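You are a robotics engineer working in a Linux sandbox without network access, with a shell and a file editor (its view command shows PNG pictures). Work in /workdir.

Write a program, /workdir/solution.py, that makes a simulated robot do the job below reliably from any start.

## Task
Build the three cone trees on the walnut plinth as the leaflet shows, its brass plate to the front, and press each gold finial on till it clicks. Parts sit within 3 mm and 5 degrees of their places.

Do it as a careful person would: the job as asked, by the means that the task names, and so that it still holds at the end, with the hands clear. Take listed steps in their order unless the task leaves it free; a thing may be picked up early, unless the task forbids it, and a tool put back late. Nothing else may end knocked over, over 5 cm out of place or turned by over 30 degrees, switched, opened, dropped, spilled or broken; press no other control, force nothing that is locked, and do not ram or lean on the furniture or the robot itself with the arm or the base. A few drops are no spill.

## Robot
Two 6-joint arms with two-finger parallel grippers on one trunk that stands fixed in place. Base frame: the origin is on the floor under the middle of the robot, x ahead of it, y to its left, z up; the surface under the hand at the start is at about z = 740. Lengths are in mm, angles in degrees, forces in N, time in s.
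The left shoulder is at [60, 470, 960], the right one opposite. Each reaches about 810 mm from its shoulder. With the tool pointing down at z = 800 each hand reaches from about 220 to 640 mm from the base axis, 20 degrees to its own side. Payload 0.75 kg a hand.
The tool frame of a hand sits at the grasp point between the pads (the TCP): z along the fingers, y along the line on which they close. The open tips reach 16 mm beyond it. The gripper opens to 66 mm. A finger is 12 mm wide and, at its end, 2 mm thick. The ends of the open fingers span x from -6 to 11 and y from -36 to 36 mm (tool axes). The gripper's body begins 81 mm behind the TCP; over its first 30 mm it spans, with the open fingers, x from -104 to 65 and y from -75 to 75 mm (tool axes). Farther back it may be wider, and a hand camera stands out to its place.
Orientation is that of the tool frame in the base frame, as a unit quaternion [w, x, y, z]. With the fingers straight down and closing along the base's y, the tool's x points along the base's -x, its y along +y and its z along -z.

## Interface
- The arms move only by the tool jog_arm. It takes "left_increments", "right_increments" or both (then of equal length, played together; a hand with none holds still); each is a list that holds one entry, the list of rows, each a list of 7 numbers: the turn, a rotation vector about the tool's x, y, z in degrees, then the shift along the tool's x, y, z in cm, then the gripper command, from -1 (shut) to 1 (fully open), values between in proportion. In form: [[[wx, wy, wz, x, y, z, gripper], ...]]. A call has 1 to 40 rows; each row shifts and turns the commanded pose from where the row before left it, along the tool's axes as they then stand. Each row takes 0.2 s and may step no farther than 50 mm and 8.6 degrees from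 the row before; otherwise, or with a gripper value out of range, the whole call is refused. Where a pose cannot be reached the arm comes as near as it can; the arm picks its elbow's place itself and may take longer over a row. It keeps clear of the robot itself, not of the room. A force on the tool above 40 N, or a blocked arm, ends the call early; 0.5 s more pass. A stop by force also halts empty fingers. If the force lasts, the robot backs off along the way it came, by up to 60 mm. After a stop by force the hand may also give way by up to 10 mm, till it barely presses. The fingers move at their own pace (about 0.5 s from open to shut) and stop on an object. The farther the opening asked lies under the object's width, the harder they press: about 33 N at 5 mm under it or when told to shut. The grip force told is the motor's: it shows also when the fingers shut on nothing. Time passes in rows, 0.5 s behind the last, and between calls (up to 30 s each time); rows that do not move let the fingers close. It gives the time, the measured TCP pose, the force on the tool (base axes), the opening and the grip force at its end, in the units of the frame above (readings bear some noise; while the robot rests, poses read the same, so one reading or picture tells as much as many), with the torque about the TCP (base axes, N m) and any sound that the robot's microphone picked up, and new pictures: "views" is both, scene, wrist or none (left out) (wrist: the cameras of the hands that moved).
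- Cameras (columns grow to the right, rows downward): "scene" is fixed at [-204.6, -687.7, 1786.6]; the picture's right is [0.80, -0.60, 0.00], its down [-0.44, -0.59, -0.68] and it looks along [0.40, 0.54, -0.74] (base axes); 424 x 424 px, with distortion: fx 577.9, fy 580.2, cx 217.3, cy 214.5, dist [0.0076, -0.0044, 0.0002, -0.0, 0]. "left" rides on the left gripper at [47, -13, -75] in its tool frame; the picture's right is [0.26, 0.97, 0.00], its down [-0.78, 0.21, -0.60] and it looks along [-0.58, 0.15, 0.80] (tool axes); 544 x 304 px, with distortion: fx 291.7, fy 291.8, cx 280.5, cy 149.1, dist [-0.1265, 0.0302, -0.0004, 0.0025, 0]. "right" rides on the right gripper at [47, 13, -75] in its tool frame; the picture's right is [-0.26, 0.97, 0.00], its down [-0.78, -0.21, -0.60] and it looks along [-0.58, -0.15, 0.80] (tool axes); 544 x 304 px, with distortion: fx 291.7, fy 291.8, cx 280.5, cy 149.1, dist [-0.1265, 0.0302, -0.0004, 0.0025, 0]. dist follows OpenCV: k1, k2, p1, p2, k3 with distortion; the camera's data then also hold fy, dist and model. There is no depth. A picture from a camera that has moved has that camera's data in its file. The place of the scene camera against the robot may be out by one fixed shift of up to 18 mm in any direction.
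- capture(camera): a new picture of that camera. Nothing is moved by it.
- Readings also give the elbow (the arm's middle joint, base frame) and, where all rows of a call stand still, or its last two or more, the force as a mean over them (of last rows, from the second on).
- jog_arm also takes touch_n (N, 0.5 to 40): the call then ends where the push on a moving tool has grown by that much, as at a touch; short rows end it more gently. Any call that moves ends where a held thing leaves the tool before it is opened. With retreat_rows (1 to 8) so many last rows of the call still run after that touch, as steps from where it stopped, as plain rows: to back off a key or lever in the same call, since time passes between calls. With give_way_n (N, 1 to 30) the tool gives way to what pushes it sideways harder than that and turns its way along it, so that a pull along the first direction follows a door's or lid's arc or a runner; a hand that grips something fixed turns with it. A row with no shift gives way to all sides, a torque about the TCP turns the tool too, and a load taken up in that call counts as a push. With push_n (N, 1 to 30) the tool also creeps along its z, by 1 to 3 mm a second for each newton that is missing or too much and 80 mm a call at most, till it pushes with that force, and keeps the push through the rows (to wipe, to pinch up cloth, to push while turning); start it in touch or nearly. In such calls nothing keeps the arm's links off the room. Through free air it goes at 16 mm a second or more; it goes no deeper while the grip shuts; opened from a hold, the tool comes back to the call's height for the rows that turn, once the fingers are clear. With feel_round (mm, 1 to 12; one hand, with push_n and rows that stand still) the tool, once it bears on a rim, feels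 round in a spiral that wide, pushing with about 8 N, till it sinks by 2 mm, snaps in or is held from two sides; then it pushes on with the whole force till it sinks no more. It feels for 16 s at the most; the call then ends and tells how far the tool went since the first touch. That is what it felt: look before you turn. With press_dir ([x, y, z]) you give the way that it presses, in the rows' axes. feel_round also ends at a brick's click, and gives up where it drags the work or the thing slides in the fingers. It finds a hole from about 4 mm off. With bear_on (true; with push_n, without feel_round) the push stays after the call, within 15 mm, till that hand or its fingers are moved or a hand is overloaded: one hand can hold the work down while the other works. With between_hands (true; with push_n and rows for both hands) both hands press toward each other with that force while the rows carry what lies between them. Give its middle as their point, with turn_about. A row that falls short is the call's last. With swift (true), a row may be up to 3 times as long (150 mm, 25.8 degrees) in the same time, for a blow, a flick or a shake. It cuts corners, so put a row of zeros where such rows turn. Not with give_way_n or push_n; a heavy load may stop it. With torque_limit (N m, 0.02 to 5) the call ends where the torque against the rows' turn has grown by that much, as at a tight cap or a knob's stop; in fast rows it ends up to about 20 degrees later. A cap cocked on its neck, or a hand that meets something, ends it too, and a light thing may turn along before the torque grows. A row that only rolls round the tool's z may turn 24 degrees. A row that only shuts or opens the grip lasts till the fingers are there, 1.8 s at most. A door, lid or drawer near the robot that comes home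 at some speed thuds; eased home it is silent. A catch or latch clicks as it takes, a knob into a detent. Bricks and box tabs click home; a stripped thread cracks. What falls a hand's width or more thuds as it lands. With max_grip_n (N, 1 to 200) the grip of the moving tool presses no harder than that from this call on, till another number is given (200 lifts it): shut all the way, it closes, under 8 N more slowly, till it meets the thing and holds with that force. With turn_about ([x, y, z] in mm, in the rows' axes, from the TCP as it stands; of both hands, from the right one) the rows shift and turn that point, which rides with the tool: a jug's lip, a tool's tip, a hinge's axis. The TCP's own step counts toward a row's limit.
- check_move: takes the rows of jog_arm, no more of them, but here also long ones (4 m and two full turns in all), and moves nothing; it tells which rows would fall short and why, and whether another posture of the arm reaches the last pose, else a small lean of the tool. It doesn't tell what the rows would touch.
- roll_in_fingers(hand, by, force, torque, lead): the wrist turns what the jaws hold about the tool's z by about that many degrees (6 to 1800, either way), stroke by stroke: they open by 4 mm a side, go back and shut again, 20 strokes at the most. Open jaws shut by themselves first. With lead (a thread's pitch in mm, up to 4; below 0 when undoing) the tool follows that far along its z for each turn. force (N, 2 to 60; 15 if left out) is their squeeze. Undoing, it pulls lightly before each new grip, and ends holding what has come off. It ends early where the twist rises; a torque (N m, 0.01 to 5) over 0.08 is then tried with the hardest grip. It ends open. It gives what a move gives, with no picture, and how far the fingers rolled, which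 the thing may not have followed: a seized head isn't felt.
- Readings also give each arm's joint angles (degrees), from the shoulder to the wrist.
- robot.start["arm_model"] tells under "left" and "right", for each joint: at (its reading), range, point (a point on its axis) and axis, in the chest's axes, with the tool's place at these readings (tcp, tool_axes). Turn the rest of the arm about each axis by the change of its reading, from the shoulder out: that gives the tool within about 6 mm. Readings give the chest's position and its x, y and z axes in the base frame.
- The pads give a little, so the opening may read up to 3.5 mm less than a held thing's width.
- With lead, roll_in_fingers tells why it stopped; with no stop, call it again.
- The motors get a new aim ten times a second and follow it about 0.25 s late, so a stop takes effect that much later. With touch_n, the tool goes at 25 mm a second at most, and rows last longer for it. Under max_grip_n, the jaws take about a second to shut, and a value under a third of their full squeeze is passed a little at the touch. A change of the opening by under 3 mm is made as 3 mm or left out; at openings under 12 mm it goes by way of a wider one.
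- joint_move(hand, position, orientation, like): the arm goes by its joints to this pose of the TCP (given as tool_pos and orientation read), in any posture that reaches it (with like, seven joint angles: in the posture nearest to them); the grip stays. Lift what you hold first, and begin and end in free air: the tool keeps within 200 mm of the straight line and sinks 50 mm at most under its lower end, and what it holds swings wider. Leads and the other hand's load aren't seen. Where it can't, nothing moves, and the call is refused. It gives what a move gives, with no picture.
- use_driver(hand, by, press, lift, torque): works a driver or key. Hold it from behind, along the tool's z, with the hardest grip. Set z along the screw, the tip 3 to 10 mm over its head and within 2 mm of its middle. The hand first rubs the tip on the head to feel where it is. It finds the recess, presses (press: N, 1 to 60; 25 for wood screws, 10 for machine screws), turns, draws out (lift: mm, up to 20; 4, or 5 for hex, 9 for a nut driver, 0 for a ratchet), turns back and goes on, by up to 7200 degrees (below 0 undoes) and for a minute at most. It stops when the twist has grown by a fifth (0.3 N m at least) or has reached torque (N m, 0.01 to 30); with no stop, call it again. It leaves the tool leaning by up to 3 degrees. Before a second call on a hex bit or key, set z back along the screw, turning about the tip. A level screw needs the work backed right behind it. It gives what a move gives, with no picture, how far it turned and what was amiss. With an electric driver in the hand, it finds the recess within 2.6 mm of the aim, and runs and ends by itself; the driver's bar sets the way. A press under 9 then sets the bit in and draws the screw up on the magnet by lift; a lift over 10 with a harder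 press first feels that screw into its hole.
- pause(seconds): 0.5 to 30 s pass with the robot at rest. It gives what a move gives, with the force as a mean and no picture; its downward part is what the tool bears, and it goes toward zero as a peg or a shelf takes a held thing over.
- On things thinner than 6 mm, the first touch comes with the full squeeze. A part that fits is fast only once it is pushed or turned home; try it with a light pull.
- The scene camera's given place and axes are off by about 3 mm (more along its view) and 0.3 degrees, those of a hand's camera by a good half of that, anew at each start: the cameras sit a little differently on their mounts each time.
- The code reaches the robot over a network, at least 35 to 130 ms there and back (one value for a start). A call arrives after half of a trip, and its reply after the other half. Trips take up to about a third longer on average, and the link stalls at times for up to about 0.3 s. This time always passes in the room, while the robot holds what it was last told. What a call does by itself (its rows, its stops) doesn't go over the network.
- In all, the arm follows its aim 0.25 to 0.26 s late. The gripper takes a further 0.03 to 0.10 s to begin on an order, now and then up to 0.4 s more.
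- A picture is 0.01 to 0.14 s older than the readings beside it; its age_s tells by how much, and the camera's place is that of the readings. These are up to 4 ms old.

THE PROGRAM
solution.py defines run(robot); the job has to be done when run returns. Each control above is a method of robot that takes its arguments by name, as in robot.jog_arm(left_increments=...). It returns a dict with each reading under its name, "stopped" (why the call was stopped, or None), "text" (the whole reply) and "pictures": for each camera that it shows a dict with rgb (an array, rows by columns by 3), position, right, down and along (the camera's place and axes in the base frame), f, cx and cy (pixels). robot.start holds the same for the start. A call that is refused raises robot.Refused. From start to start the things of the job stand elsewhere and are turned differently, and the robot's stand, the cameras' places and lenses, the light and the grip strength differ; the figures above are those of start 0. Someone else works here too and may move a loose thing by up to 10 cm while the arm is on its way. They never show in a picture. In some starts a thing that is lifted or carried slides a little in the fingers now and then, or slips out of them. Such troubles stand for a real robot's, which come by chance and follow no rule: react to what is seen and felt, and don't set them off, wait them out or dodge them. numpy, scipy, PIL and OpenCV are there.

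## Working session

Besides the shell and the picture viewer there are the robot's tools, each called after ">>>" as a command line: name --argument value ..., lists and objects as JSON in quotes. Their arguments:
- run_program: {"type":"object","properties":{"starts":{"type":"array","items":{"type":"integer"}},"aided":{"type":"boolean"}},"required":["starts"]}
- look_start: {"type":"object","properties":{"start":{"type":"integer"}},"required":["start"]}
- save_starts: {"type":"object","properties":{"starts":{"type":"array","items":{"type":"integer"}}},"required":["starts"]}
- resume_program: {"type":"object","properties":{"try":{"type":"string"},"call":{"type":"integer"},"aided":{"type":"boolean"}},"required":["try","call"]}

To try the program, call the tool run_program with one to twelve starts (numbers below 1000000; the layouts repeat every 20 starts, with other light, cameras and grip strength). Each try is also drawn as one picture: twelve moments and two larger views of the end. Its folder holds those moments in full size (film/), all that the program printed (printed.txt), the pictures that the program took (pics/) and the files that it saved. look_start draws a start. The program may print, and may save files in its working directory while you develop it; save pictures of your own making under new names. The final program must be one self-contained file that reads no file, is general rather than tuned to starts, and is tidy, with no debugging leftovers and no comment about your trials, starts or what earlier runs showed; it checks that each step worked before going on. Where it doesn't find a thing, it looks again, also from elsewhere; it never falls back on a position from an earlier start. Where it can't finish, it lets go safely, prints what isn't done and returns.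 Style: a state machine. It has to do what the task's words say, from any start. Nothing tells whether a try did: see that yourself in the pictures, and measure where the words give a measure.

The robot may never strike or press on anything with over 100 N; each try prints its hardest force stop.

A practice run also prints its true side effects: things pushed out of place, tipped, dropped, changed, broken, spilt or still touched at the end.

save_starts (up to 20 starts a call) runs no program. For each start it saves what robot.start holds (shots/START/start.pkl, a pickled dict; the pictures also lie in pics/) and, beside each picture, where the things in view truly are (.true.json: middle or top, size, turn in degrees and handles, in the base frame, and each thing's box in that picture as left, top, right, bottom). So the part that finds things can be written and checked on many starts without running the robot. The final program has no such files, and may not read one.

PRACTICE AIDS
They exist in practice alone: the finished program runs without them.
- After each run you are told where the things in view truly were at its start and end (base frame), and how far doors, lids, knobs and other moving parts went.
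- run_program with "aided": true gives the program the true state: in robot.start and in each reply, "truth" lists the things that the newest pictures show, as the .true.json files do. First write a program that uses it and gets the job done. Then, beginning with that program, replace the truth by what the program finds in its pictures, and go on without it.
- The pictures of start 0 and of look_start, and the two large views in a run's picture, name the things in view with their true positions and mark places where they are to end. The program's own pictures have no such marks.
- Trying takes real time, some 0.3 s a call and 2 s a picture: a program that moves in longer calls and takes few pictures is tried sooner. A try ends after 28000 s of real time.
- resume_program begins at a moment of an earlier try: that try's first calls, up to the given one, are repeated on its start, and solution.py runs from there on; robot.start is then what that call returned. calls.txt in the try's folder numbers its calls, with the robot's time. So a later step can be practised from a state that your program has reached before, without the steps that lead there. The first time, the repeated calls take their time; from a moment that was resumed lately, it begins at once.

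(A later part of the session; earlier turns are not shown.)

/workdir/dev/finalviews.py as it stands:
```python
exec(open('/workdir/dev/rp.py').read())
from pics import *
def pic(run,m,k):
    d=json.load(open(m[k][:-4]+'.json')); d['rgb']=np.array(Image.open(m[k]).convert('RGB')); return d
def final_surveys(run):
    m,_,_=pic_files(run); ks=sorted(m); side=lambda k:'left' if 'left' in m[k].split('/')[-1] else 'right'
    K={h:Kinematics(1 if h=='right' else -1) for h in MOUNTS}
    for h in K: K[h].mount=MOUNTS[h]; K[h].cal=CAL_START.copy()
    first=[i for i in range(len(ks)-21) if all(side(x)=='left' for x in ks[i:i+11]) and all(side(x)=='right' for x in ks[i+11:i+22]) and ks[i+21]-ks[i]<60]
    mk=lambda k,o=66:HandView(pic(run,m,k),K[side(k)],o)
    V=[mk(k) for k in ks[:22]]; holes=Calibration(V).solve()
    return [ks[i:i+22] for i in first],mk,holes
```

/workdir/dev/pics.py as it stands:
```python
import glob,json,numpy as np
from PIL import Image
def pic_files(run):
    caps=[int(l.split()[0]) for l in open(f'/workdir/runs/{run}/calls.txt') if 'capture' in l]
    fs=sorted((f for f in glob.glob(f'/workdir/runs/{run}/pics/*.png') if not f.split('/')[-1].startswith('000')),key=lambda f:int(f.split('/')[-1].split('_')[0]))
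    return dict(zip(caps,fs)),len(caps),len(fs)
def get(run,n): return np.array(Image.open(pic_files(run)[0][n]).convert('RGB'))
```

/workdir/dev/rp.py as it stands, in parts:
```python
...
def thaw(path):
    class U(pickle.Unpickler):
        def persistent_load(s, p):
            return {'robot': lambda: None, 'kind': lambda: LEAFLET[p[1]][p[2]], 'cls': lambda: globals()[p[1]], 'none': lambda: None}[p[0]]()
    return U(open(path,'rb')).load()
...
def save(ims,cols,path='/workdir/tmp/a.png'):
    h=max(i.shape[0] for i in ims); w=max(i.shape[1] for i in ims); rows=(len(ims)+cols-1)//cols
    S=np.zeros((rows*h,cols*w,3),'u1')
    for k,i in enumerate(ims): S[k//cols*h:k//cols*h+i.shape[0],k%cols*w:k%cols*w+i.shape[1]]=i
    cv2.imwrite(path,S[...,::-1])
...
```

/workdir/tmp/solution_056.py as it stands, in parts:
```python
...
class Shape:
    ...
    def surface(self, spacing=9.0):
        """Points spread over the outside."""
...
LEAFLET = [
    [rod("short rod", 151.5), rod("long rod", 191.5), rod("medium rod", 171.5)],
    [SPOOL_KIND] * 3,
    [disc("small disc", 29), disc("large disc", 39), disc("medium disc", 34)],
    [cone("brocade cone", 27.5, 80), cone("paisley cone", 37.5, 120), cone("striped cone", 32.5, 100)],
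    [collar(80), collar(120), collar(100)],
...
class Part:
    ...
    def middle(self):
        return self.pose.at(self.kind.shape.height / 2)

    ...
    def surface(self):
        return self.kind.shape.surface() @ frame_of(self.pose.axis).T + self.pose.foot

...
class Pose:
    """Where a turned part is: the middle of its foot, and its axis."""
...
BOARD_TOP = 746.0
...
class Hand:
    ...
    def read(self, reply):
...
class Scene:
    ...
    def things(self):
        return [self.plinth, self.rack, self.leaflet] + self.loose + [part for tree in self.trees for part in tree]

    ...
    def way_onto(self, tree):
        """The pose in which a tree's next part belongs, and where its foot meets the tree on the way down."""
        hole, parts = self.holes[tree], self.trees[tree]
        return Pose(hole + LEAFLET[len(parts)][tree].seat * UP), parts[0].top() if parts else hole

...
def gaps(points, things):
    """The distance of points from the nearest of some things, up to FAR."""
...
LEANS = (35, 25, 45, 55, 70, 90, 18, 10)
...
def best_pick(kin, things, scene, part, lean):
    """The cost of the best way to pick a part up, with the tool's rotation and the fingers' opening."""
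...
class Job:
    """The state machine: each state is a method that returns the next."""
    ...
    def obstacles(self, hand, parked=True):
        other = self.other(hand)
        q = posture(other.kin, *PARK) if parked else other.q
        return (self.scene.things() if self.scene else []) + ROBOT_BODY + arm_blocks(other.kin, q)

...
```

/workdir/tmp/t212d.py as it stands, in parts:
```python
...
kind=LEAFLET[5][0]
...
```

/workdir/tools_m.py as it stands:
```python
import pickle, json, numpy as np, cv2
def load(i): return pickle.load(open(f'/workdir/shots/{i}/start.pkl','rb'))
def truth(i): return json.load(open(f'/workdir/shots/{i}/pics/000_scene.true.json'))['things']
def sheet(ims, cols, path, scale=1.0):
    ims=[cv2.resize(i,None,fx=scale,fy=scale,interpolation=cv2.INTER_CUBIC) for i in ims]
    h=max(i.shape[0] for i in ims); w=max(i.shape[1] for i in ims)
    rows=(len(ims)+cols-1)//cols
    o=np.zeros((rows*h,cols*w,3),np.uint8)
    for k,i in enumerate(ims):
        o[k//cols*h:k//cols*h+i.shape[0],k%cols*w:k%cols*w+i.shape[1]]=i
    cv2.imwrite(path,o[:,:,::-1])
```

View /workdir/runs/056_start640066/film.png

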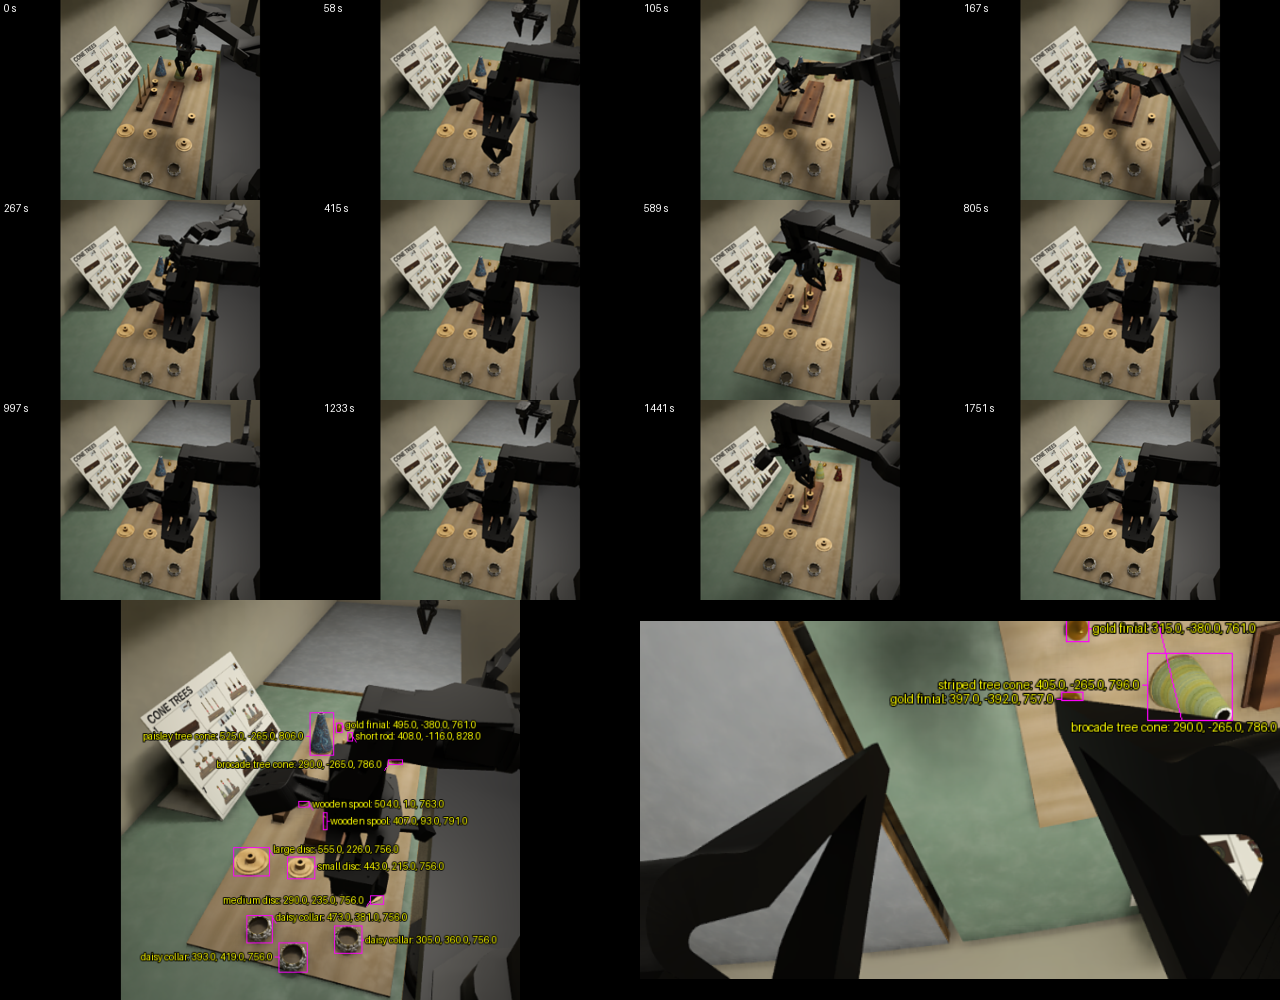

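```bash
cd /workdir && cat dev/dryrun.py; cat tmp/layouts.sh; cat src/37_parts.py; ls runs/055_start307 | head -40; nproc
```

```text
# plays the whole job with ideal outcomes from the first saved state; prints fragile moves
import sys; ARGS=sys.argv[1:]; sys.argv=sys.argv[:1]
exec(open('/workdir/dev/plancheck.py').read())
for d in ARGS:
    f=sorted(glob.glob(f'/workdir/runs/{d}/state_*.pkl'),key=lambda f:int(f.split('_')[-1][:-4]))[0]
    j=Job.__new__(Job); j.__dict__.update(thaw(f)); j.move=j.hold=None; sc=j.scene; out=[]; t0=time.process_time()
    while sc.wanted() and len(out)<40:
        kinds=sc.wanted(); role=next(iter(kinds.values())).role; parts=[p for p in sc.loose if p.kind.role==role]
        try: m=j.plan_move(parts,kinds)
        except Exception as e: out.append('TROUBLE %s'%e); break
        load=j.coming_load(m); sc.loose.remove(m.part); lean=angle_between(-m.rot[:,2],m.part.pose.axis)
        s='%s%s%s@%.0f'%(m.hand.name[0],role[:3],'-' if m.tree is None else m.tree,lean)
        seat,entry=(m.rest,m.rest.foot) if m.tree is None else sc.way_onto(m.tree)
        for sw in (-2,2):
            l=Part(load.kind,load.pose.stepped(np.array([0,0,0,0,sw,0.]),load.kind.grip))
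            try: j.hover(m.hand,l,seat,entry)
            except Trouble: s+='!!%+d'%sw
        out.append(s)
        if m.tree is None: sc.loose.append(Part(m.part.kind,m.rest))
        else: sc.trees[m.tree].append(Part(m.part.kind,seat)); j.relays=0
    print(d[-3:],'%.0fs'%(time.process_time()-t0),' '.join(out),flush=True)
A='047_start120 047_start121 047_start122 051_start123 047_start124 047_start125 047_start126 047_start127 047_start128 047_start129'; B='047_start130 046_start111 047_start132 031_start113 046_start114 051_start215 028_start116 039_start117 045_start118 039_start119'


# ----------------------------------------------------------------------------- the parts

TENON_LENGTH = 11.2


def rod_shape(length):
    shoulder = length - TENON_LENGTH
    return Shape([(0, 0), (3.7, 0), (4.95, 1.3), (4.95, shoulder - 0.9), (4.05, shoulder), (2.95, shoulder),
                  (2.95, length - 1.2), (1.7, length), (0, length)], smooth=(1, 2, 4, 6))


def disc_shape(radius):
    return Shape([(5.5, 0), (radius, 0), (radius, 3.2), (radius - 6.5, 3.2), (radius - 6.5, 8), (11, 8), (11, 20),
                  (5.5, 20)])


def cone_shape(radius, height):
    return Shape([(radius - 2, 0), (radius, 0), (8.4, height + 0.9), (6.5, height + 0.9)])


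SPOOL = Shape([(5.5, 0.8), (16.8, 0), (16.8, 3.1), (15, 4.8), (15, 29.8), (16.8, 31.5), (16.8, 34.6), (5.5, 33.7)])
COLLAR = Shape([(21.2, 3.2), (22, 3.2), (25.3, 7), (22, 17), (18, 19)], ragged=(2, 3))
FINIAL = Shape([(3.2, 0), (7.6, 0), (9.9, 3), (11.25, 6.5), (11.5, 10.5), (11.3, 14.5), (9.6, 18.3), (5, 23.1), (0, 30.6)],
               smooth=range(1, 8))
HOLE = Shape([(0, 0), (5.4, 0), (0, 0.01)])
TENON = Shape([(0, 0), (2.95, 0), (2.95, 10), (1.7, TENON_LENGTH), (0, TENON_LENGTH)], smooth=(2,))
ROD_TOP = rod_shape(60)
PLINTH_FACE = Oblong(89.3, 319.2)
BALL = 11.0
BALL_SHAPE = Shape([(11.3 * np.sin(a), BALL - BALL * np.cos(a)) for a in np.linspace(0, np.pi, 9)], smooth=range(9))


@dataclasses.dataclass(eq=False)
class Kind:
    """What a part looks like, how it is held and how high above the plinth its foot belongs."""

    name: str
    role: str
    shape: Shape
    rings: tuple
    seat: float
    grip: float
    depth: float
    width: float
    opening: float
    force: float
    taper: float = 0.0

    def lying(self, spot, azimuth):
        """The pose of such a part on its side, with its middle over a spot on the floor."""
        axis = unit(heading(azimuth) - self.taper * UP)
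        foot = spot - self.shape.height / 2 * axis * [1, 1, 0]
        return Pose(foot + self.shape.radius / np.hypot(1, self.taper) * UP, axis)


def rod(name, length):
    return Kind(name, "rod", rod_shape(length), (), -22.0, max(44, length - 132), 7, 9.9, 32, 200)


def disc(name, radius):
    return Kind(name, "disc", disc_shape(radius), ((radius, 3), (11, 20), (5.3, 20)), 34.0, 19.5, 9, 22, 42, 200)


def cone(name, radius, height):
    rings = ((radius, 3), (8.5, height), (6.5, height))
    return Kind(name, "cone", cone_shape(radius, height), rings, 37.2, height - 22, 8, 31.5, 52, 19, 0.235)


def collar(cone_height):
    return Kind("collar", "collar", COLLAR, ((19, 20), (25, 3)), cone_height - 21.3, 12, 9, 50.5, 66, 25)


def finial(cone_height):
    return Kind("finial", "finial", FINIAL, ((11.8, 11),), cone_height + 39.0, 12, 10, 22.5, 44, 200)


SPOOL_KIND = Kind("spool", "spool", SPOOL, ((17, 34), (5.3, 34)), 0.0, 32, 8, 34, 54, 200)
# The leaflet: its steps in order, each with the trees from the robot's right to its left.
LEAFLET = [
    [rod("short rod", 151.5), rod("long rod", 191.5), rod("medium rod", 171.5)],
    [SPOOL_KIND] * 3,
    [disc("small disc", 29), disc("large disc", 39), disc("medium disc", 34)],
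    [cone("brocade cone", 27.5, 80), cone("paisley cone", 37.5, 120), cone("striped cone", 32.5, 100)],
    [collar(80), collar(120), collar(100)],
    [finial(80), finial(120), finial(100)],
]
CONE_STEP, FINIAL_STEP = 3, 5


class Part:
    def __init__(self, kind, pose):
        self.kind, self.pose = kind, pose

    def stands(self):
        return self.pose.axis[2] > 0.7

    def middle(self):
        return self.pose.at(self.kind.shape.height / 2)

    def top(self):
        return self.pose.at(self.kind.shape.height)

    def surface(self):
        return self.kind.shape.surface() @ frame_of(self.pose.axis).T + self.pose.foot

    def bounds(self):
        ends = np.array([self.pose.foot, self.top()])
        girth = self.kind.shape.radius * np.sqrt(np.maximum(1 - self.pose.axis ** 2, 0))
        return ends.min(0) - girth, ends.max(0) + girth

    def distance(self, points):
        offsets = points - self.pose.foot
        height = offsets @ self.pose.axis
        radius = np.sqrt(np.maximum((offsets ** 2).sum(-1) - height ** 2, 0))
        return self.kind.shape.distance(radius, height)


class Block:
    """A box that the hands keep away from."""

    def __init__(self, middle, size, rot=np.eye(3)):
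        self.middle, self.half, self.rot = np.array(middle, float), np.array(size) / 2, rot

    def bounds(self):
        reach = np.abs(self.rot) @ self.half
        return self.middle - reach, self.middle + reach

    def beyond(self, points):
        """How far points lie outside each pair of faces."""
        return np.abs((points - self.middle) @ self.rot) - self.half

    def distance(self, points):
        return np.linalg.norm(np.maximum(self.beyond(points), 0), axis=-1)
calls.txt
film
film.png
fits.pkl
log.txt
pics
printed.txt
solution.py
state_1007.pkl
state_1054.pkl
state_125.pkl
state_167.pkl
state_218.pkl
state_272.pkl
state_331.pkl
state_376.pkl
state_427.pkl
state_475.pkl
state_48.pkl
state_522.pkl
state_592.pkl
state_635.pkl
state_676.pkl
state_715.pkl
state_746.pkl
state_789.pkl
state_827.pkl
state_884.pkl
state_90.pkl
state_918.pkl
state_938.pkl
state_983.pkl
tape0000.pkl
tape0288.pkl
tape0577.pkl
tape0868.pkl
2
```

```bash
cd /workdir && cat dev/wrap.py; cat dev/lib.py | head -40; cat dev/endcheck.py; cat resume.sh
```

```text
# ===== development wrapper (not part of the final program)
import pickle, time, traceback, sys
np.set_printoptions(precision=1, suppress=True, linewidth=170)
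LOGF = None
def log(*a): print(*a, file=LOGF, flush=True)
class Recorder:
    def __init__(s, robot):
        s.robot, s.start, s.Refused, s.n, s.t = robot, robot.start, robot.Refused, 0, 0
        s.f = open('tape0000.pkl', 'wb'); pickle.dump(dict(robot.start), s.f); s.truth = []
    def __getattr__(s, name):
        def call(**k):
            r = getattr(s.robot, name)(**k); s.n += 1; s.t = r.get('t', s.t)
            if s.f.tell() > 33e6: s.f = open('tape%04d.pkl' % s.n, 'wb')
            pickle.dump((name, k, dict(r)), s.f); s.f.flush()
            if name == 'capture': s.truth = r.get('truth') or []
            odd = [l for l in r['text'].split('\n') if l.startswith('heard') or 'reach' in l]
            if r.get('stopped') or odd: log('      !!', s.n, r.get('stopped'), odd)
            return r
        return call
DEV = {}
def wrap(owner, name, after=None, before=None):
    fn = getattr(owner, name) if not isinstance(owner, dict) else owner[name]
    def w(*a, **k):
        if before: before(*a, **k)
        r = fn(*a, **k)
        if after: after(r, *a, **k)
        return r
    w.__name__ = name
    if isinstance(owner, dict): owner[name] = w
    else: setattr(owner, name, w)
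def tilt(p): return angle_between(p.axis, UP)
def near_truth(name, P):
    T = [t for t in DEV['rec'].truth if name.split()[-1] in t['name']]
    if not T: return ''
    t = min(T, key=lambda t: np.linalg.norm(np.array(t['centre']) - P)); return f"T{t['centre']} {t['tilt']}"
def instrument():
    rec = lambda: DEV['rec']
    for n in [n for n in ('calibrate survey choose approach grasp carry sight mate leave release recover set_aside abandon finish press inspect straighten').split() if hasattr(Job, n)]:
        wrap(Job, n, before=lambda j, n=n: log(f'[{rec().n} t{rec().t:.0f} c{time.process_time():.0f}] {n}'))
    def chosen(r, j):
        m = j.move
        if m: log('   ==', m.hand.name, ('press ' if r.__name__ == 'press' else '') + m.part.kind.name, m.part.pose.foot, 'tilt %.0f' % tilt(m.part.pose), '->', m.tree, m.rest and (m.rest.foot, m.rest.axis), 'lean %.0f' % angle_between(-m.rot[:, 2], m.part.pose.axis), 'q', m.hand.kin.joints(m.rot, grip_pose(j.scene, m.part, m.rot)[0]))
    wrap(Job, 'choose', after=chosen, before=lambda j: open('state_%d.pkl' % rec().n, 'wb').write(freeze(j)))
    def stock(r, s, plan, held=None): log('   stock', len(s.loose), [(p.kind.name.split()[0][:5], *p.pose.foot.round().astype(int).tolist(), round(tilt(p.pose))) for p in s.loose], 'holes', s.holes.ravel())
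    wrap(Scene, 'take_stock', after=stock)
    wrap(Job, 'review', before=lambda j: j.tours and log('   REVIEW', *[(p.middle() - h)[:2] for h, t in zip(j.scene.holes, j.scene.trees) for p in (t[3], t[5])]))
    wrap(Job, 'plan_nudge', after=lambda m, j, tree, part: log('   NUDGE', m.hand.name, part.kind.name, tree, 'lean %.0f' % angle_between(-m.rot[:, 2], UP)))
    FITS = open('fits.pkl', 'wb')
    wrap(HandView, '__init__', after=lambda r, v, *a: setattr(v, 'n', rec().n))
    def record(who, r, shape, guess, views, spread, pivot):
        name = next((k.name for st in LEAFLET for k in st if k.shape is shape), None) or next(k for k, v in globals().items() if v is shape)
        vs = [(v.n, v.rot, v.eye, [(a, b, [x.corners.astype('f4') for x in c]) for a, b, c in v.screens], v.tool) for v in views]
        pickle.dump(dict(who=who, name=name, n=rec().n, guess=(guess.foot, guess.axis), spread=spread, pivot=pivot, views=vs, pose=(r[0].foot, r[0].axis), support=r[1], truth=rec().truth), FITS); FITS.flush()
    def fitted(r, shape, guess, views, spread, pivot=0.0):
        who = sys._getframe(2).f_code.co_name
        if who == 'look' and spread is IN_HAND: record(who, r, shape, guess, views, spread, pivot)
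        if who in ('resting_pose', 'find_rods', '<listcomp>', '<genexpr>', 'look', 'fit_finial', 'find_fallen'): return
        record(who, r, shape, guess, views, spread, pivot)
        log('   fit', who, 'd', r[0].at(pivot) - guess.at(pivot), 'foot', r[0].foot, 'tilt %.1f sup %.2f' % (tilt(r[0]), r[1]), near_truth(DEV['job'].move.part.kind.name, r[0].foot) if DEV['job'].move else '')
    wrap(globals(), 'fit_pose', after=fitted)
    def looked(r, h):
        p = h.load.pose; log('   held', rec().n, p.at(h.kind.grip), 'lean %.1f side %.1f' % (np.degrees(np.arctan2(-p.axis[0], -p.axis[2])), np.degrees(p.axis[1])), 'open', h.hand.opening, 'mid', h.pose().at(h.kind.shape.height / 2), near_truth(h.kind.name, h.pose().foot))
    wrap(Hold, 'look', after=looked)
    def held(r, h, hand, part): log('   grip', h.gripped.at(h.kind.grip), 'lean %.1f' % np.degrees(np.arctan2(-h.gripped.axis[0], -h.gripped.axis[2])), 'open', hand.opening, 'y off %.1f' % part.pose.within(*hand.pose()).at(h.kind.grip)[1])
    wrap(Hold, '__init__', after=held)
    def moved(r, h, foot, **k): DEV.setdefault('mv', []).append((foot[2], h.pose().foot - foot))
    wrap(Hold, 'move', after=moved)
    def flush(tag):
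        def f(r, h, *a, **k): log('     ', tag, rec().n, r if r is not None else '', ' '.join('%.0f:(%.1f %.1f %.1f)' % (z, *e) for z, e in DEV.pop('mv', [])))
        return f
    wrap(Hold, 'sink', after=flush('sink')); wrap(Hold, 'centre', after=flush('centre'))
    wrap(globals(), 'collar_on', after=lambda r, cone, views: log('   collar %.1f %.2f' % ((r[0].foot - cone.top())[2], r[1])))
    wrap(Hand, 'press', before=lambda hand, rot, pos, contact, hardest, slack: DEV.update(press=[hand, rot, pos, contact, hardest, 0]), after=lambda *a: DEV.pop('press'))
    wrap(Hand, 'settle', after=lambda r, hand, rot, pos, within, tries: tries > 5 and log('      settled', rec().n, DEV['job'].move.part.pose.within(*hand.pose()).at(BALL)))
    def opened(r, hand, width, *a, **k):
        if sys._getframe(2).f_code.co_name == 'press' and width < 15: log('      pinch', DEV['job'].move.part.pose.within(*hand.pose()).at(BALL), hand.opening, hand.reply[hand.name + '_grasp_force'])
    wrap(Hand, 'set_opening', after=opened)
    def pushed(r, hand, aims, *a, **k):
        if 'press' not in DEV or sys._getframe(2).f_code.co_name != 'press': return
        _, rot, pos, contact, hardest, i = DEV['press']; DEV['press'][-1] += 1
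        log('      push %.1f' % (hardest * (i + 1) / 12), 'z %.1f' % (hand.pose()[1] + hand.pose()[0] @ contact)[2], hand.pose()[1] + hand.pose()[0] @ contact - pos - rot @ contact, np.array(hand.reply[hand.name + '_force']), hand.opening, hand.reply[hand.name + '_grasp_force'])
    wrap(Hand, 'send', after=pushed)
    def travelled(r, hand, corners, *a, **k):
        if DEV['job'].scene: log('      go', hand.name, len(corners), hand.q, 'miss', hand.pose()[1] - hand.kin.pose(corners[-1])[1])
    wrap(Hand, 'travel', after=travelled)
    wrap(Scene, 'sits', after=lambda r, s, tree, part, views: log('   book', tree, part.kind.name, r, len(views)))
    wrap(Trouble, '__init__', before=lambda s, *a: log('   TROUBLE', rec().n, *a))
    wrap(Job, '__init__', before=lambda j, r: DEV.update(job=j))
import io, base64, zlib
def freeze(job):
    class P(pickle.Pickler):
        def persistent_id(s, o):
            if o is DEV['rec']: return ('robot',)
            if isinstance(o, Kind): return ('kind',) + next((i, k) for i, st in enumerate(LEAFLET) for k, x in enumerate(st) if x is o)
            if isinstance(o, type) and o.__name__ in ('Job Hand Kinematics Scene Block Part Pose Move').split(): return ('cls', o.__name__)
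            if isinstance(o, dict) and 'text' in o or isinstance(o, View): return ('none',)
    f = io.BytesIO(); d = {k: v for k, v in job.__dict__.items() if k not in ('move', 'hold')}; P(f).dump(d); return f.getvalue()
def thaw(data):
    class U(pickle.Unpickler):
        def persistent_load(s, p):
            return {'robot': lambda: DEV['rec'], 'kind': lambda: LEAFLET[p[1]][p[2]], 'cls': lambda: globals()[p[1]], 'none': lambda: None}[p[0]]()
    return U(io.BytesIO(data)).load()
RESUME = None
def real_run(robot):
    job = Job(robot)
    if RESUME:
        job.__dict__.update(thaw(zlib.decompress(base64.b64decode(RESUME[1])))); robot.n = RESUME[0]
        for h in job.hands: h.read(robot.start) if h.name + '_opening' in robot.start else None; h.look()
        job.calibrate = job.choose
    job.run()
def run(robot):
    global LOGF
    LOGF = open('log.txt', 'w'); DEV['rec'] = Recorder(robot); instrument()
    try: real_run(DEV['rec'])
    except Exception:
        log(traceback.format_exc()); print(traceback.format_exc()[-200:])
    s = DEV['job'].scene
    print('built', [len(t) for t in s.trees] if s else None, 'calls', DEV['rec'].n, 'cpu %.0f' % time.process_time(), 'MB', __import__('resource').getrusage(0).ru_maxrss // 1024)
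import pickle,glob,sys,time
sys.path.insert(0,'/workdir'); sys.path.insert(0,'/workdir/dev')
for f in sorted(glob.glob('/workdir/src/*.py')): exec(compile(open(f).read(),f,'exec'))
from tools_m import sheet
np.set_printoptions(precision=2,suppress=True,linewidth=170)
STARTS=(21,23,27,28,29,33,35,38)
def survey(st): return pickle.load(open(f'/workdir/runs/017_start{st}/out.pkl','rb'))
def truths(L):
    T=[]
    for h,r in L:
        for t in r['truth']:
            if not any(t['name']==u['name'] and np.linalg.norm(np.subtract(t['centre'],u['centre']))<5 for u in T): T.append(t)
    return T
def crop(V,P,half,pts,out=460,gain=True,cols=None):
    c=V.project(np.array(P,float)); s=V.focal[0]/((np.array(P)-V.eye)@V.rot)[2]; w=half*s; z=out/(2*w)
    M=np.array([[z,0,out/2-z*c[0]],[0,z,out/2-z*c[1]]]); im=cv2.warpAffine(V.rgb,M,(out,out),flags=cv2.INTER_CUBIC)
    if gain: im=np.clip((im/max(np.percentile(im,97),1))**.8*235,0,255).astype('u1')
    for k,p in enumerate(V.project(pts) if len(pts) else []):
        u=M@[*p,1]
        if abs(u).max()<5000: cv2.circle(im,(int(u[0]*8),int(u[1]*8)),8,(0,255,255) if cols is None else cols[k],-1,cv2.LINE_AA,3)
    return im
def nominal_mounts():
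    from tools_m import load
    out={}
    for h in ('left','right'):
        Rs=[];ps=[]
        for i in range(20):
            s=load(i); w,x,y,z=s[h+'_orientation']; R=Rotation.from_quat([x,y,z,w]).as_matrix(); V=View(s['pictures'][h]); Rs.append(R.T@V.rot); ps.append(R.T@(V.eye-s[h+'_tool_pos']))
        out[h]=(Rotation.from_matrix(Rs).mean().as_matrix(),np.mean(ps,0))
    return out
import os
if not os.path.exists('/workdir/tmp/mounts.pkl'): pickle.dump(nominal_mounts(),open('/workdir/tmp/mounts.pkl','wb'))
MOUNTS=pickle.load(open('/workdir/tmp/mounts.pkl','rb'))
def survey_views(st,cal=None):
    L=survey(st); K={h:Kinematics(1 if h=='right' else -1) for h in MOUNTS}
    for h in K:
        K[h].mount=MOUNTS[h]
        if cal is not None: K[h].cal=cal[h]
    return [HandView(r['pictures'][h],K[h],66) for h,r in L],K,truths(L)
def tape(run):
import sys; sys.path.insert(0,'/workdir/dev')
exec(open('/workdir/dev/finalviews.py').read())
rows=[]
for run in sys.argv[2:]:
    surveys,mk,holes=final_surveys(run)
    m,_,_=pic_files(run); ks=sorted(m)[-22:]
    V=[mk(k) for k in ks]
    H=np.array(holes[:3])*[1,1,0]+PLINTH_TOP*UP; across=unit(H[2]-H[0])
    last=Block(H[1]-14*UP,(98,328,28),np.column_stack([np.cross(across,UP),across,UP]))
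    plan=Plan(V,*TABLE_AREA); H2=find_plinth(plan,last)
    yaw=lambda H:np.degrees(np.arctan2(-(H[2]-H[0])[0],(H[2]-H[0])[1]))
    print(run,'plinth moved',np.round(H2[1]-H[1],1)[:2],'yaw',round(yaw(H),1),'->',round(yaw(H2),1))
    for t in range(3):
        kinds=[s[t] for s in LEAFLET]; f=tree_fits(plan,H2[t],kinds)
        g=Pose(H2[t]+kinds[5].seat*UP); p,s=fit_pose(FINIAL,g,nearest_views(V,g.at(12),8),(2.2,2.2,2,2,2,0),BALL)
        print('  tree',t,' '.join(f"{k.role} {np.round((q.at(k.shape.height/2)-H2[t])[:2],1)} s{s_:.2f}" for k,(q,s_) in list(zip(kinds,f))[3:5]),'collar dz',round(f[4][0].foot[2]-H2[t][2]-kinds[4].seat,1),'| finial',np.round(p.at(15)-g.at(15),1),'tilt',round(angle_between(p.axis,UP),1),f's{s:.2f}')
    pts=np.vstack([H2+170*UP,H2])
    best=sorted(V,key=lambda v:-(v.sees(pts).sum()+2*(1-abs(unit(v.eye-H2[1]-100*UP)[2]))))[:2]
    rows.append(np.hstack([cv2.putText(v.rgb.copy(),run,(5,18),0,0.6,(255,255,0),2) for v in best]))
Image.fromarray(np.vstack(rows)).save(sys.argv[1])
#!/bin/bash
# resume.sh RUN CALL : builds a solution.py that goes on from that run's state at that call
cd /workdir; ./build.sh
python3 -c "
import glob,zlib,base64
d=open(glob.glob('runs/$1*/state_$2.pkl')[0],'rb').read()
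open('solution.py','a').write('RESUME = ($2, %r)\n'%base64.b64encode(zlib.compress(d)))"
```

```bash
cd /workdir && cat dev/plancheck.py; cat dev/finalviews.py; time python3 dev/endcheck.py tmp/x.png 056_start640151 056_start640238 056_start640088
```

```text
# replans every saved state; prints exact clearance to rods along pick and seating ways
exec(open('/workdir/dev/rp.py').read())
def exact(kin,things,opening,rot,places):
    rods=[t for t in things if isinstance(t,Part) and t.kind.role=='rod']
    if not rods: return 99
    pts=np.vstack([t.kind.shape.surface(3.0)@frame_of(t.pose.axis).T+t.pose.foot for t in rods])
    P=(pts-places[:,None])@rot
    return min(s.distance(P).min() for s in gripper_solids(round(opening),kin.side))
def check(path):
    j=Job.__new__(Job); j.__dict__.update(thaw(path)); j.move=j.hold=None; j.__dict__.setdefault('doubted',[])
    sc=j.scene; kinds=sc.wanted()
    if not kinds: return
    role=next(iter(kinds.values())).role; parts=[p for p in sc.loose if p.kind.role==role]
    if not parts: return
    t=time.process_time()
    try:
        m=j.plan_move(parts,kinds); things=[x for x in j.obstacles(m.hand) if x is not m.part]
        place=grip_pose(sc,m.part,m.rot)[0]
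        way=np.vstack([place-np.linspace(0,65,14)[:,None]*m.rot[:,2],place+np.linspace(0,45,8)[:,None]*UP])
        e1=exact(m.hand.kin,things,m.opening,m.rot,way); e2=99; q=np.zeros(6); cost=0
        if m.tree is not None:
            load=j.coming_load(m); sc.loose.remove(m.part); seat,entry=sc.way_onto(m.tree); rot,q=j.hover(m.hand,load,seat,entry)
            pl=np.linspace(entry+HOVER*UP,seat.foot,30)-rot@load.pose.foot
            e2=min(exact(m.hand.kin,things,load.kind.width,rot,pl),exact(m.hand.kin,things,load.kind.opening,rot,pl[-1]-np.linspace(0,65,14)[:,None]*rot[:,2]))
        return '%s %s ->%s lean %.0f pick %.1f seat %.1f q %s t %.1f'%(m.hand.name[0],m.part.kind.name.replace(' ','_'),m.tree,angle_between(-m.rot[:,2],m.part.pose.axis),e1,e2,','.join('%.0f'%x for x in q),time.process_time()-t)
    except Trouble as e: return 'TROUBLE %s'%e
for d in sys.argv[1:]:
    for f in sorted(glob.glob(f'/workdir/runs/{d}/state_*.pkl'),key=lambda f:(f.rsplit('/',1)[0],int(f.split('_')[-1][:-4]))):
        r=check(f)
        if r: print(f.split('runs/')[1][:-4],r,flush=True)
exec(open('/workdir/dev/rp.py').read())
from pics import *
def pic(run,m,k):
    d=json.load(open(m[k][:-4]+'.json')); d['rgb']=np.array(Image.open(m[k]).convert('RGB')); return d
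def final_surveys(run):
    m,_,_=pic_files(run); ks=sorted(m); side=lambda k:'left' if 'left' in m[k].split('/')[-1] else 'right'
    K={h:Kinematics(1 if h=='right' else -1) for h in MOUNTS}
    for h in K: K[h].mount=MOUNTS[h]; K[h].cal=CAL_START.copy()
    first=[i for i in range(len(ks)-21) if all(side(x)=='left' for x in ks[i:i+11]) and all(side(x)=='right' for x in ks[i+11:i+22]) and ks[i+21]-ks[i]<60]
    mk=lambda k,o=66:HandView(pic(run,m,k),K[side(k)],o)
    V=[mk(k) for k in ks[:22]]; holes=Calibration(V).solve()
    return [ks[i:i+22] for i in first],mk,holes
056_start640151 plinth moved [ 1.2 -1.6] yaw -0.1 -> -0.1
  tree 0 cone [-0.3  0. ] s0.49 collar [-0.4 -0. ] s0.82 collar dz 0.6 | finial [-0.4 -0.2  0.2] tilt 0.9 s0.67
  tree 1 cone [-0.6 -0.5] s0.48 collar [-0.8 -0.4] s0.74 collar dz 0.6 | finial [-0.8 -0.6  0.8] tilt 2.6 s0.68
  tree 2 cone [-1.3  0. ] s0.39 collar [-1.4 -0.2] s0.70 collar dz 0.6 | finial [-0.7 -0.1  0.8] tilt 0.5 s0.65
056_start640238 plinth moved [-1.  -0.4] yaw -0.2 -> -0.1
  tree 0 cone [1.  0.1] s0.42 collar [0.7 0.1] s0.80 collar dz 1.0 | finial [0.3 0.5 0.1] tilt 0.3 s0.60
  tree 1 cone [-1.   0.8] s0.45 collar [-0.9  0.5] s0.79 collar dz 1.4 | finial [0.2 0.3 0.3] tilt 1.9 s0.49
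  tree 2 cone [-0.   0.2] s0.39 collar [0.  0.1] s0.76 collar dz 1.4 | finial [-0.2  0.4  0.5] tilt 0.7 s0.59
056_start640088 plinth moved [-1.  -2.2] yaw -0.5 -> -0.2
  tree 0 cone [-0.4 -0.6] s0.47 collar [-0.6 -0.5] s0.85 collar dz 1.2 | finial [-0.4  0.2  0.2] tilt 0.5 s0.65
  tree 1 cone [-0.9  0.3] s0.52 collar [-1.1  0.3] s0.78 collar dz 0.4 | finial [-0.5  0.7  0.3] tilt 1.3 s0.68
  tree 2 cone [-0.7  0. ] s0.43 collar [-0.9  0.2] s0.73 collar dz 1.2 | finial [-0.1  0.3  0.3] tilt 0.4 s0.63
real	0m18.089s
user	0m26.828s
sys	0m0.444s
```

```bash
cd /workdir; cat dev/rp.py | head -30; cat > dev/reach.py <<'E'
# reach map: where can a part of a given step be picked up?
import sys; ARGS=sys.argv[1:]; sys.argv=sys.argv[:1]
exec(open('/workdir/dev/plancheck.py').read())
def job_at(d,step):
    f=sorted(glob.glob(f'/workdir/runs/{d}/state_*.pkl'),key=lambda f:int(f.split('_')[-1][:-4]))[0]
    j=Job.__new__(Job); j.__dict__.update(thaw(f)); j.move=j.hold=None; sc=j.scene
    j.__dict__.setdefault('doubted',[])
    for s in range(step):
        for t in range(3): sc.trees[t].append(Part(LEAFLET[s][t],sc.way_onto(t)[0]))
        sc.loose=[p for p in sc.loose if p.kind.role!=LEAFLET[s][0].role]
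    return j
if __name__=='__main__' and ARGS:
    d,step=ARGS[0],int(ARGS[1]); j=job_at(d,step); sc=j.scene; kind=LEAFLET[step][1]
    sc.loose=[p for p in sc.loose if p.kind.role!=kind.role]
    print('holes',sc.holes[1],'rack',sc.rack.middle,sc.rack.half)
    t0=time.process_time(); ys=sc.holes[1][1]+np.arange(-200,201,20)
    for x in sc.rack.middle[0]+np.array([40,20,0,-20,-34,-40,-48,-56,-66,-204,-215,-235,-260,-290]):
        row=''
        for y in ys:
            p=Part(kind,Pose(np.array([x,y,BOARD_TOP])))
            if gaps(p.surface(),sc.things()).min()<0.5: row+=' '; continue
            c=np.inf
            for lean in LEANS:
                for h in j.hands:
                    c=min(c,best_pick(h.kin,j.obstacles(h),sc,p,lean)[0])
                if c<np.inf: break
            row+='X' if c==np.inf else '.'
        print('%4.0f'%x,row,flush=True)
    print(time.process_time()-t0)
E
(timeout 500 python3 dev/reach.py 047_start126 1 > tmp/r1.txt &) ; timeout 500 python3 dev/reach.py 051_start123 1 > tmp/r2.txt; sleep 20; cat tmp/r1.txt tmp/r2.txt
```

```text
exec(open('/workdir/dev/lib.py').read())
import io
def thaw(path):
    class U(pickle.Unpickler):
        def persistent_load(s, p):
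            return {'robot': lambda: None, 'kind': lambda: LEAFLET[p[1]][p[2]], 'cls': lambda: globals()[p[1]], 'none': lambda: None}[p[0]]()
    return U(open(path,'rb')).load()
def state(run,n=None):
    fs=sorted(glob.glob(f'/workdir/runs/{run}*/state_*.pkl'),key=lambda f:int(f.split('_')[-1][:-4]))
    fs=[f for f in fs if n is None or int(f.split('_')[-1][:-4])<=n] or fs[:1]
    return thaw(fs[-1])
def hview(T,S,n):
    name,a,r=T[n]; h=a['camera']; kin=S['hands'][h=='right'].kin
    return HandView(r['pictures'][h],kin,next(x[2][h+'_opening'] for x in T[n:0:-1] if h+'_opening' in x[2]))
def kind_of(name): return next(k for st in LEAFLET for k in st if k.name.startswith(name))
def overlay(V,shape,pose,half=None,out=460,edges=True):
    pts=visible_edges(V,shape,pose,5)[0] if edges else []
    return crop(V,pose.at(shape.height/2),half or max(shape.radius,shape.height/2)*1.3,pts,out)
def save(ims,cols,path='/workdir/tmp/a.png'):
    h=max(i.shape[0] for i in ims); w=max(i.shape[1] for i in ims); rows=(len(ims)+cols-1)//cols
    S=np.zeros((rows*h,cols*w,3),'u1')
    for k,i in enumerate(ims): S[k//cols*h:k//cols*h+i.shape[0],k%cols*w:k%cols*w+i.shape[1]]=i
    cv2.imwrite(path,S[...,::-1])
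_T={}
def tape_of(run):
    if run not in _T:
        if len(_T)>1: _T.pop(next(iter(_T)))
        _T[run]=tape(run)
    return _T[run]
def fits(run):
holes [412.12  -4.86 774.  ] rack [548.   -4.  758.5] [ 16.  101.   12.5]
 588 .................... 
 568 .....           .... 
 548 .....           .... 
 528  ....           .... 
 514 ..........XX.   .....
 508 .....................
 500 .....................
 492 .....................
 482 ..........XX........ 
 344 .....................
 333 .....................
 313 .................... 
 288 .................... 
 258 .....................
21.606610289
holes [460.05  -9.86 774.  ] rack [594.  -10.  758.5] [ 16.  101.   12.5]
 634 .........XXXX........
 614 .....           .....
 594 .....           .....
 574 .....           .....
 560 ........XXXXX........
 554 ........XXXXXX.......
 546 ...........X.........
 538 ...........X.........
 528 ........XXXXXX.......
 390 .....................
 379 .....................
 359 .................... 
 334 .................... 
 304 .....................
20.032790847
```

```bash
cd /workdir && head -5 runs/056_start640044/calls.txt; cat dev/pics.py; (python3 dev/dryrun.py 051_start123 047_start124 > tmp/r1.txt &); python3 dev/dryrun.py 047_start129 055_start303; sleep 5; cat tmp/r1.txt; grep -l "no room" runs/05[45]*/log.txt
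```

```text
1 3.2 s jog_arm
2 7.4 s jog_arm
3 9.2 s jog_arm
4 9.3 s capture
5 11.9 s jog_arm
import glob,json,numpy as np
from PIL import Image
def pic_files(run):
    caps=[int(l.split()[0]) for l in open(f'/workdir/runs/{run}/calls.txt') if 'capture' in l]
    fs=sorted((f for f in glob.glob(f'/workdir/runs/{run}/pics/*.png') if not f.split('/')[-1].startswith('000')),key=lambda f:int(f.split('/')[-1].split('_')[0]))
    return dict(zip(caps,fs)),len(caps),len(fs)
def get(run,n): return np.array(Image.open(pic_files(run)[0][n]).convert('RGB'))
129 33s lrod0@35 lrod1@35 lrod2@35 lspo0@25 rspo1@45 lspo2@35 ldis0@18 ldis1@35 ldis2@25 lcon0@35 rcon1@45 lcon2@45 lcol0@18 lcol2@10 lcol1@10 rfin0@18 rfin1@35 rfin-@10 lfin2@35
303 24s lrod1@35 rrod2@45 rrod0@45 lspo2@35 lspo0@45 lspo1@35 ldis1@35 ldis2@25 ldis0@45 rcon1@35 rcon0@18 rcon2@45 lcol1@25 lcol2@10 lcol0@45 rfin1@25 rfin2@45 rfin0@10
123 25s lrod1@35 rrod2@45 rrod0@45 lspo2@35 lspo1@35 lspo0@45 ldis1@35 ldis2@25 ldis0@45 rcon1@35 rcon0@18 rcon2@45 lcol1@25 lcol2@10 lcol0@45 rfin1@25 rfin2@45 rfin0@10
124 28s lrod1@35 lrod0@35 lrod2@35 rspo0@25 lspo2@35 rspo1@35 ldis1@35 ldis0@25 ldis2@25 rcon1@35 rcon0@18 rcon2@55 lcol1@18 lcol2@10 lcol0@25 rfin1@25 rfin0@10 rfin2@55
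```

```bash
cd /workdir && cat > dev/sheet.py <<'E'
import sys; sys.path.insert(0,'/workdir/dev')
from pics import *
import cv2
run,a,b=sys.argv[1],int(sys.argv[2]),int(sys.argv[3]); m=pic_files(run)[0]
ks=[k for k in m if a<=k<=b]; w,h=256,143; cols=7
S=np.zeros(((len(ks)+cols-1)//cols*h,cols*w,3),'u1')
for i,k in enumerate(ks):
    im=cv2.resize(get(run,k),(w,h),interpolation=cv2.INTER_AREA); cv2.putText(im,'%d %s'%(k,m[k].split('_')[-1][0]),(3,14),0,.5,(255,255,0),1)
    S[i//cols*h:i//cols*h+h,i%cols*w:i%cols*w+w]=im
Image.fromarray(S).save('/workdir/tmp/a.png'); print(len(ks))
E
python3 dev/sheet.py 056_start640044 175 400
```

```text
44
```

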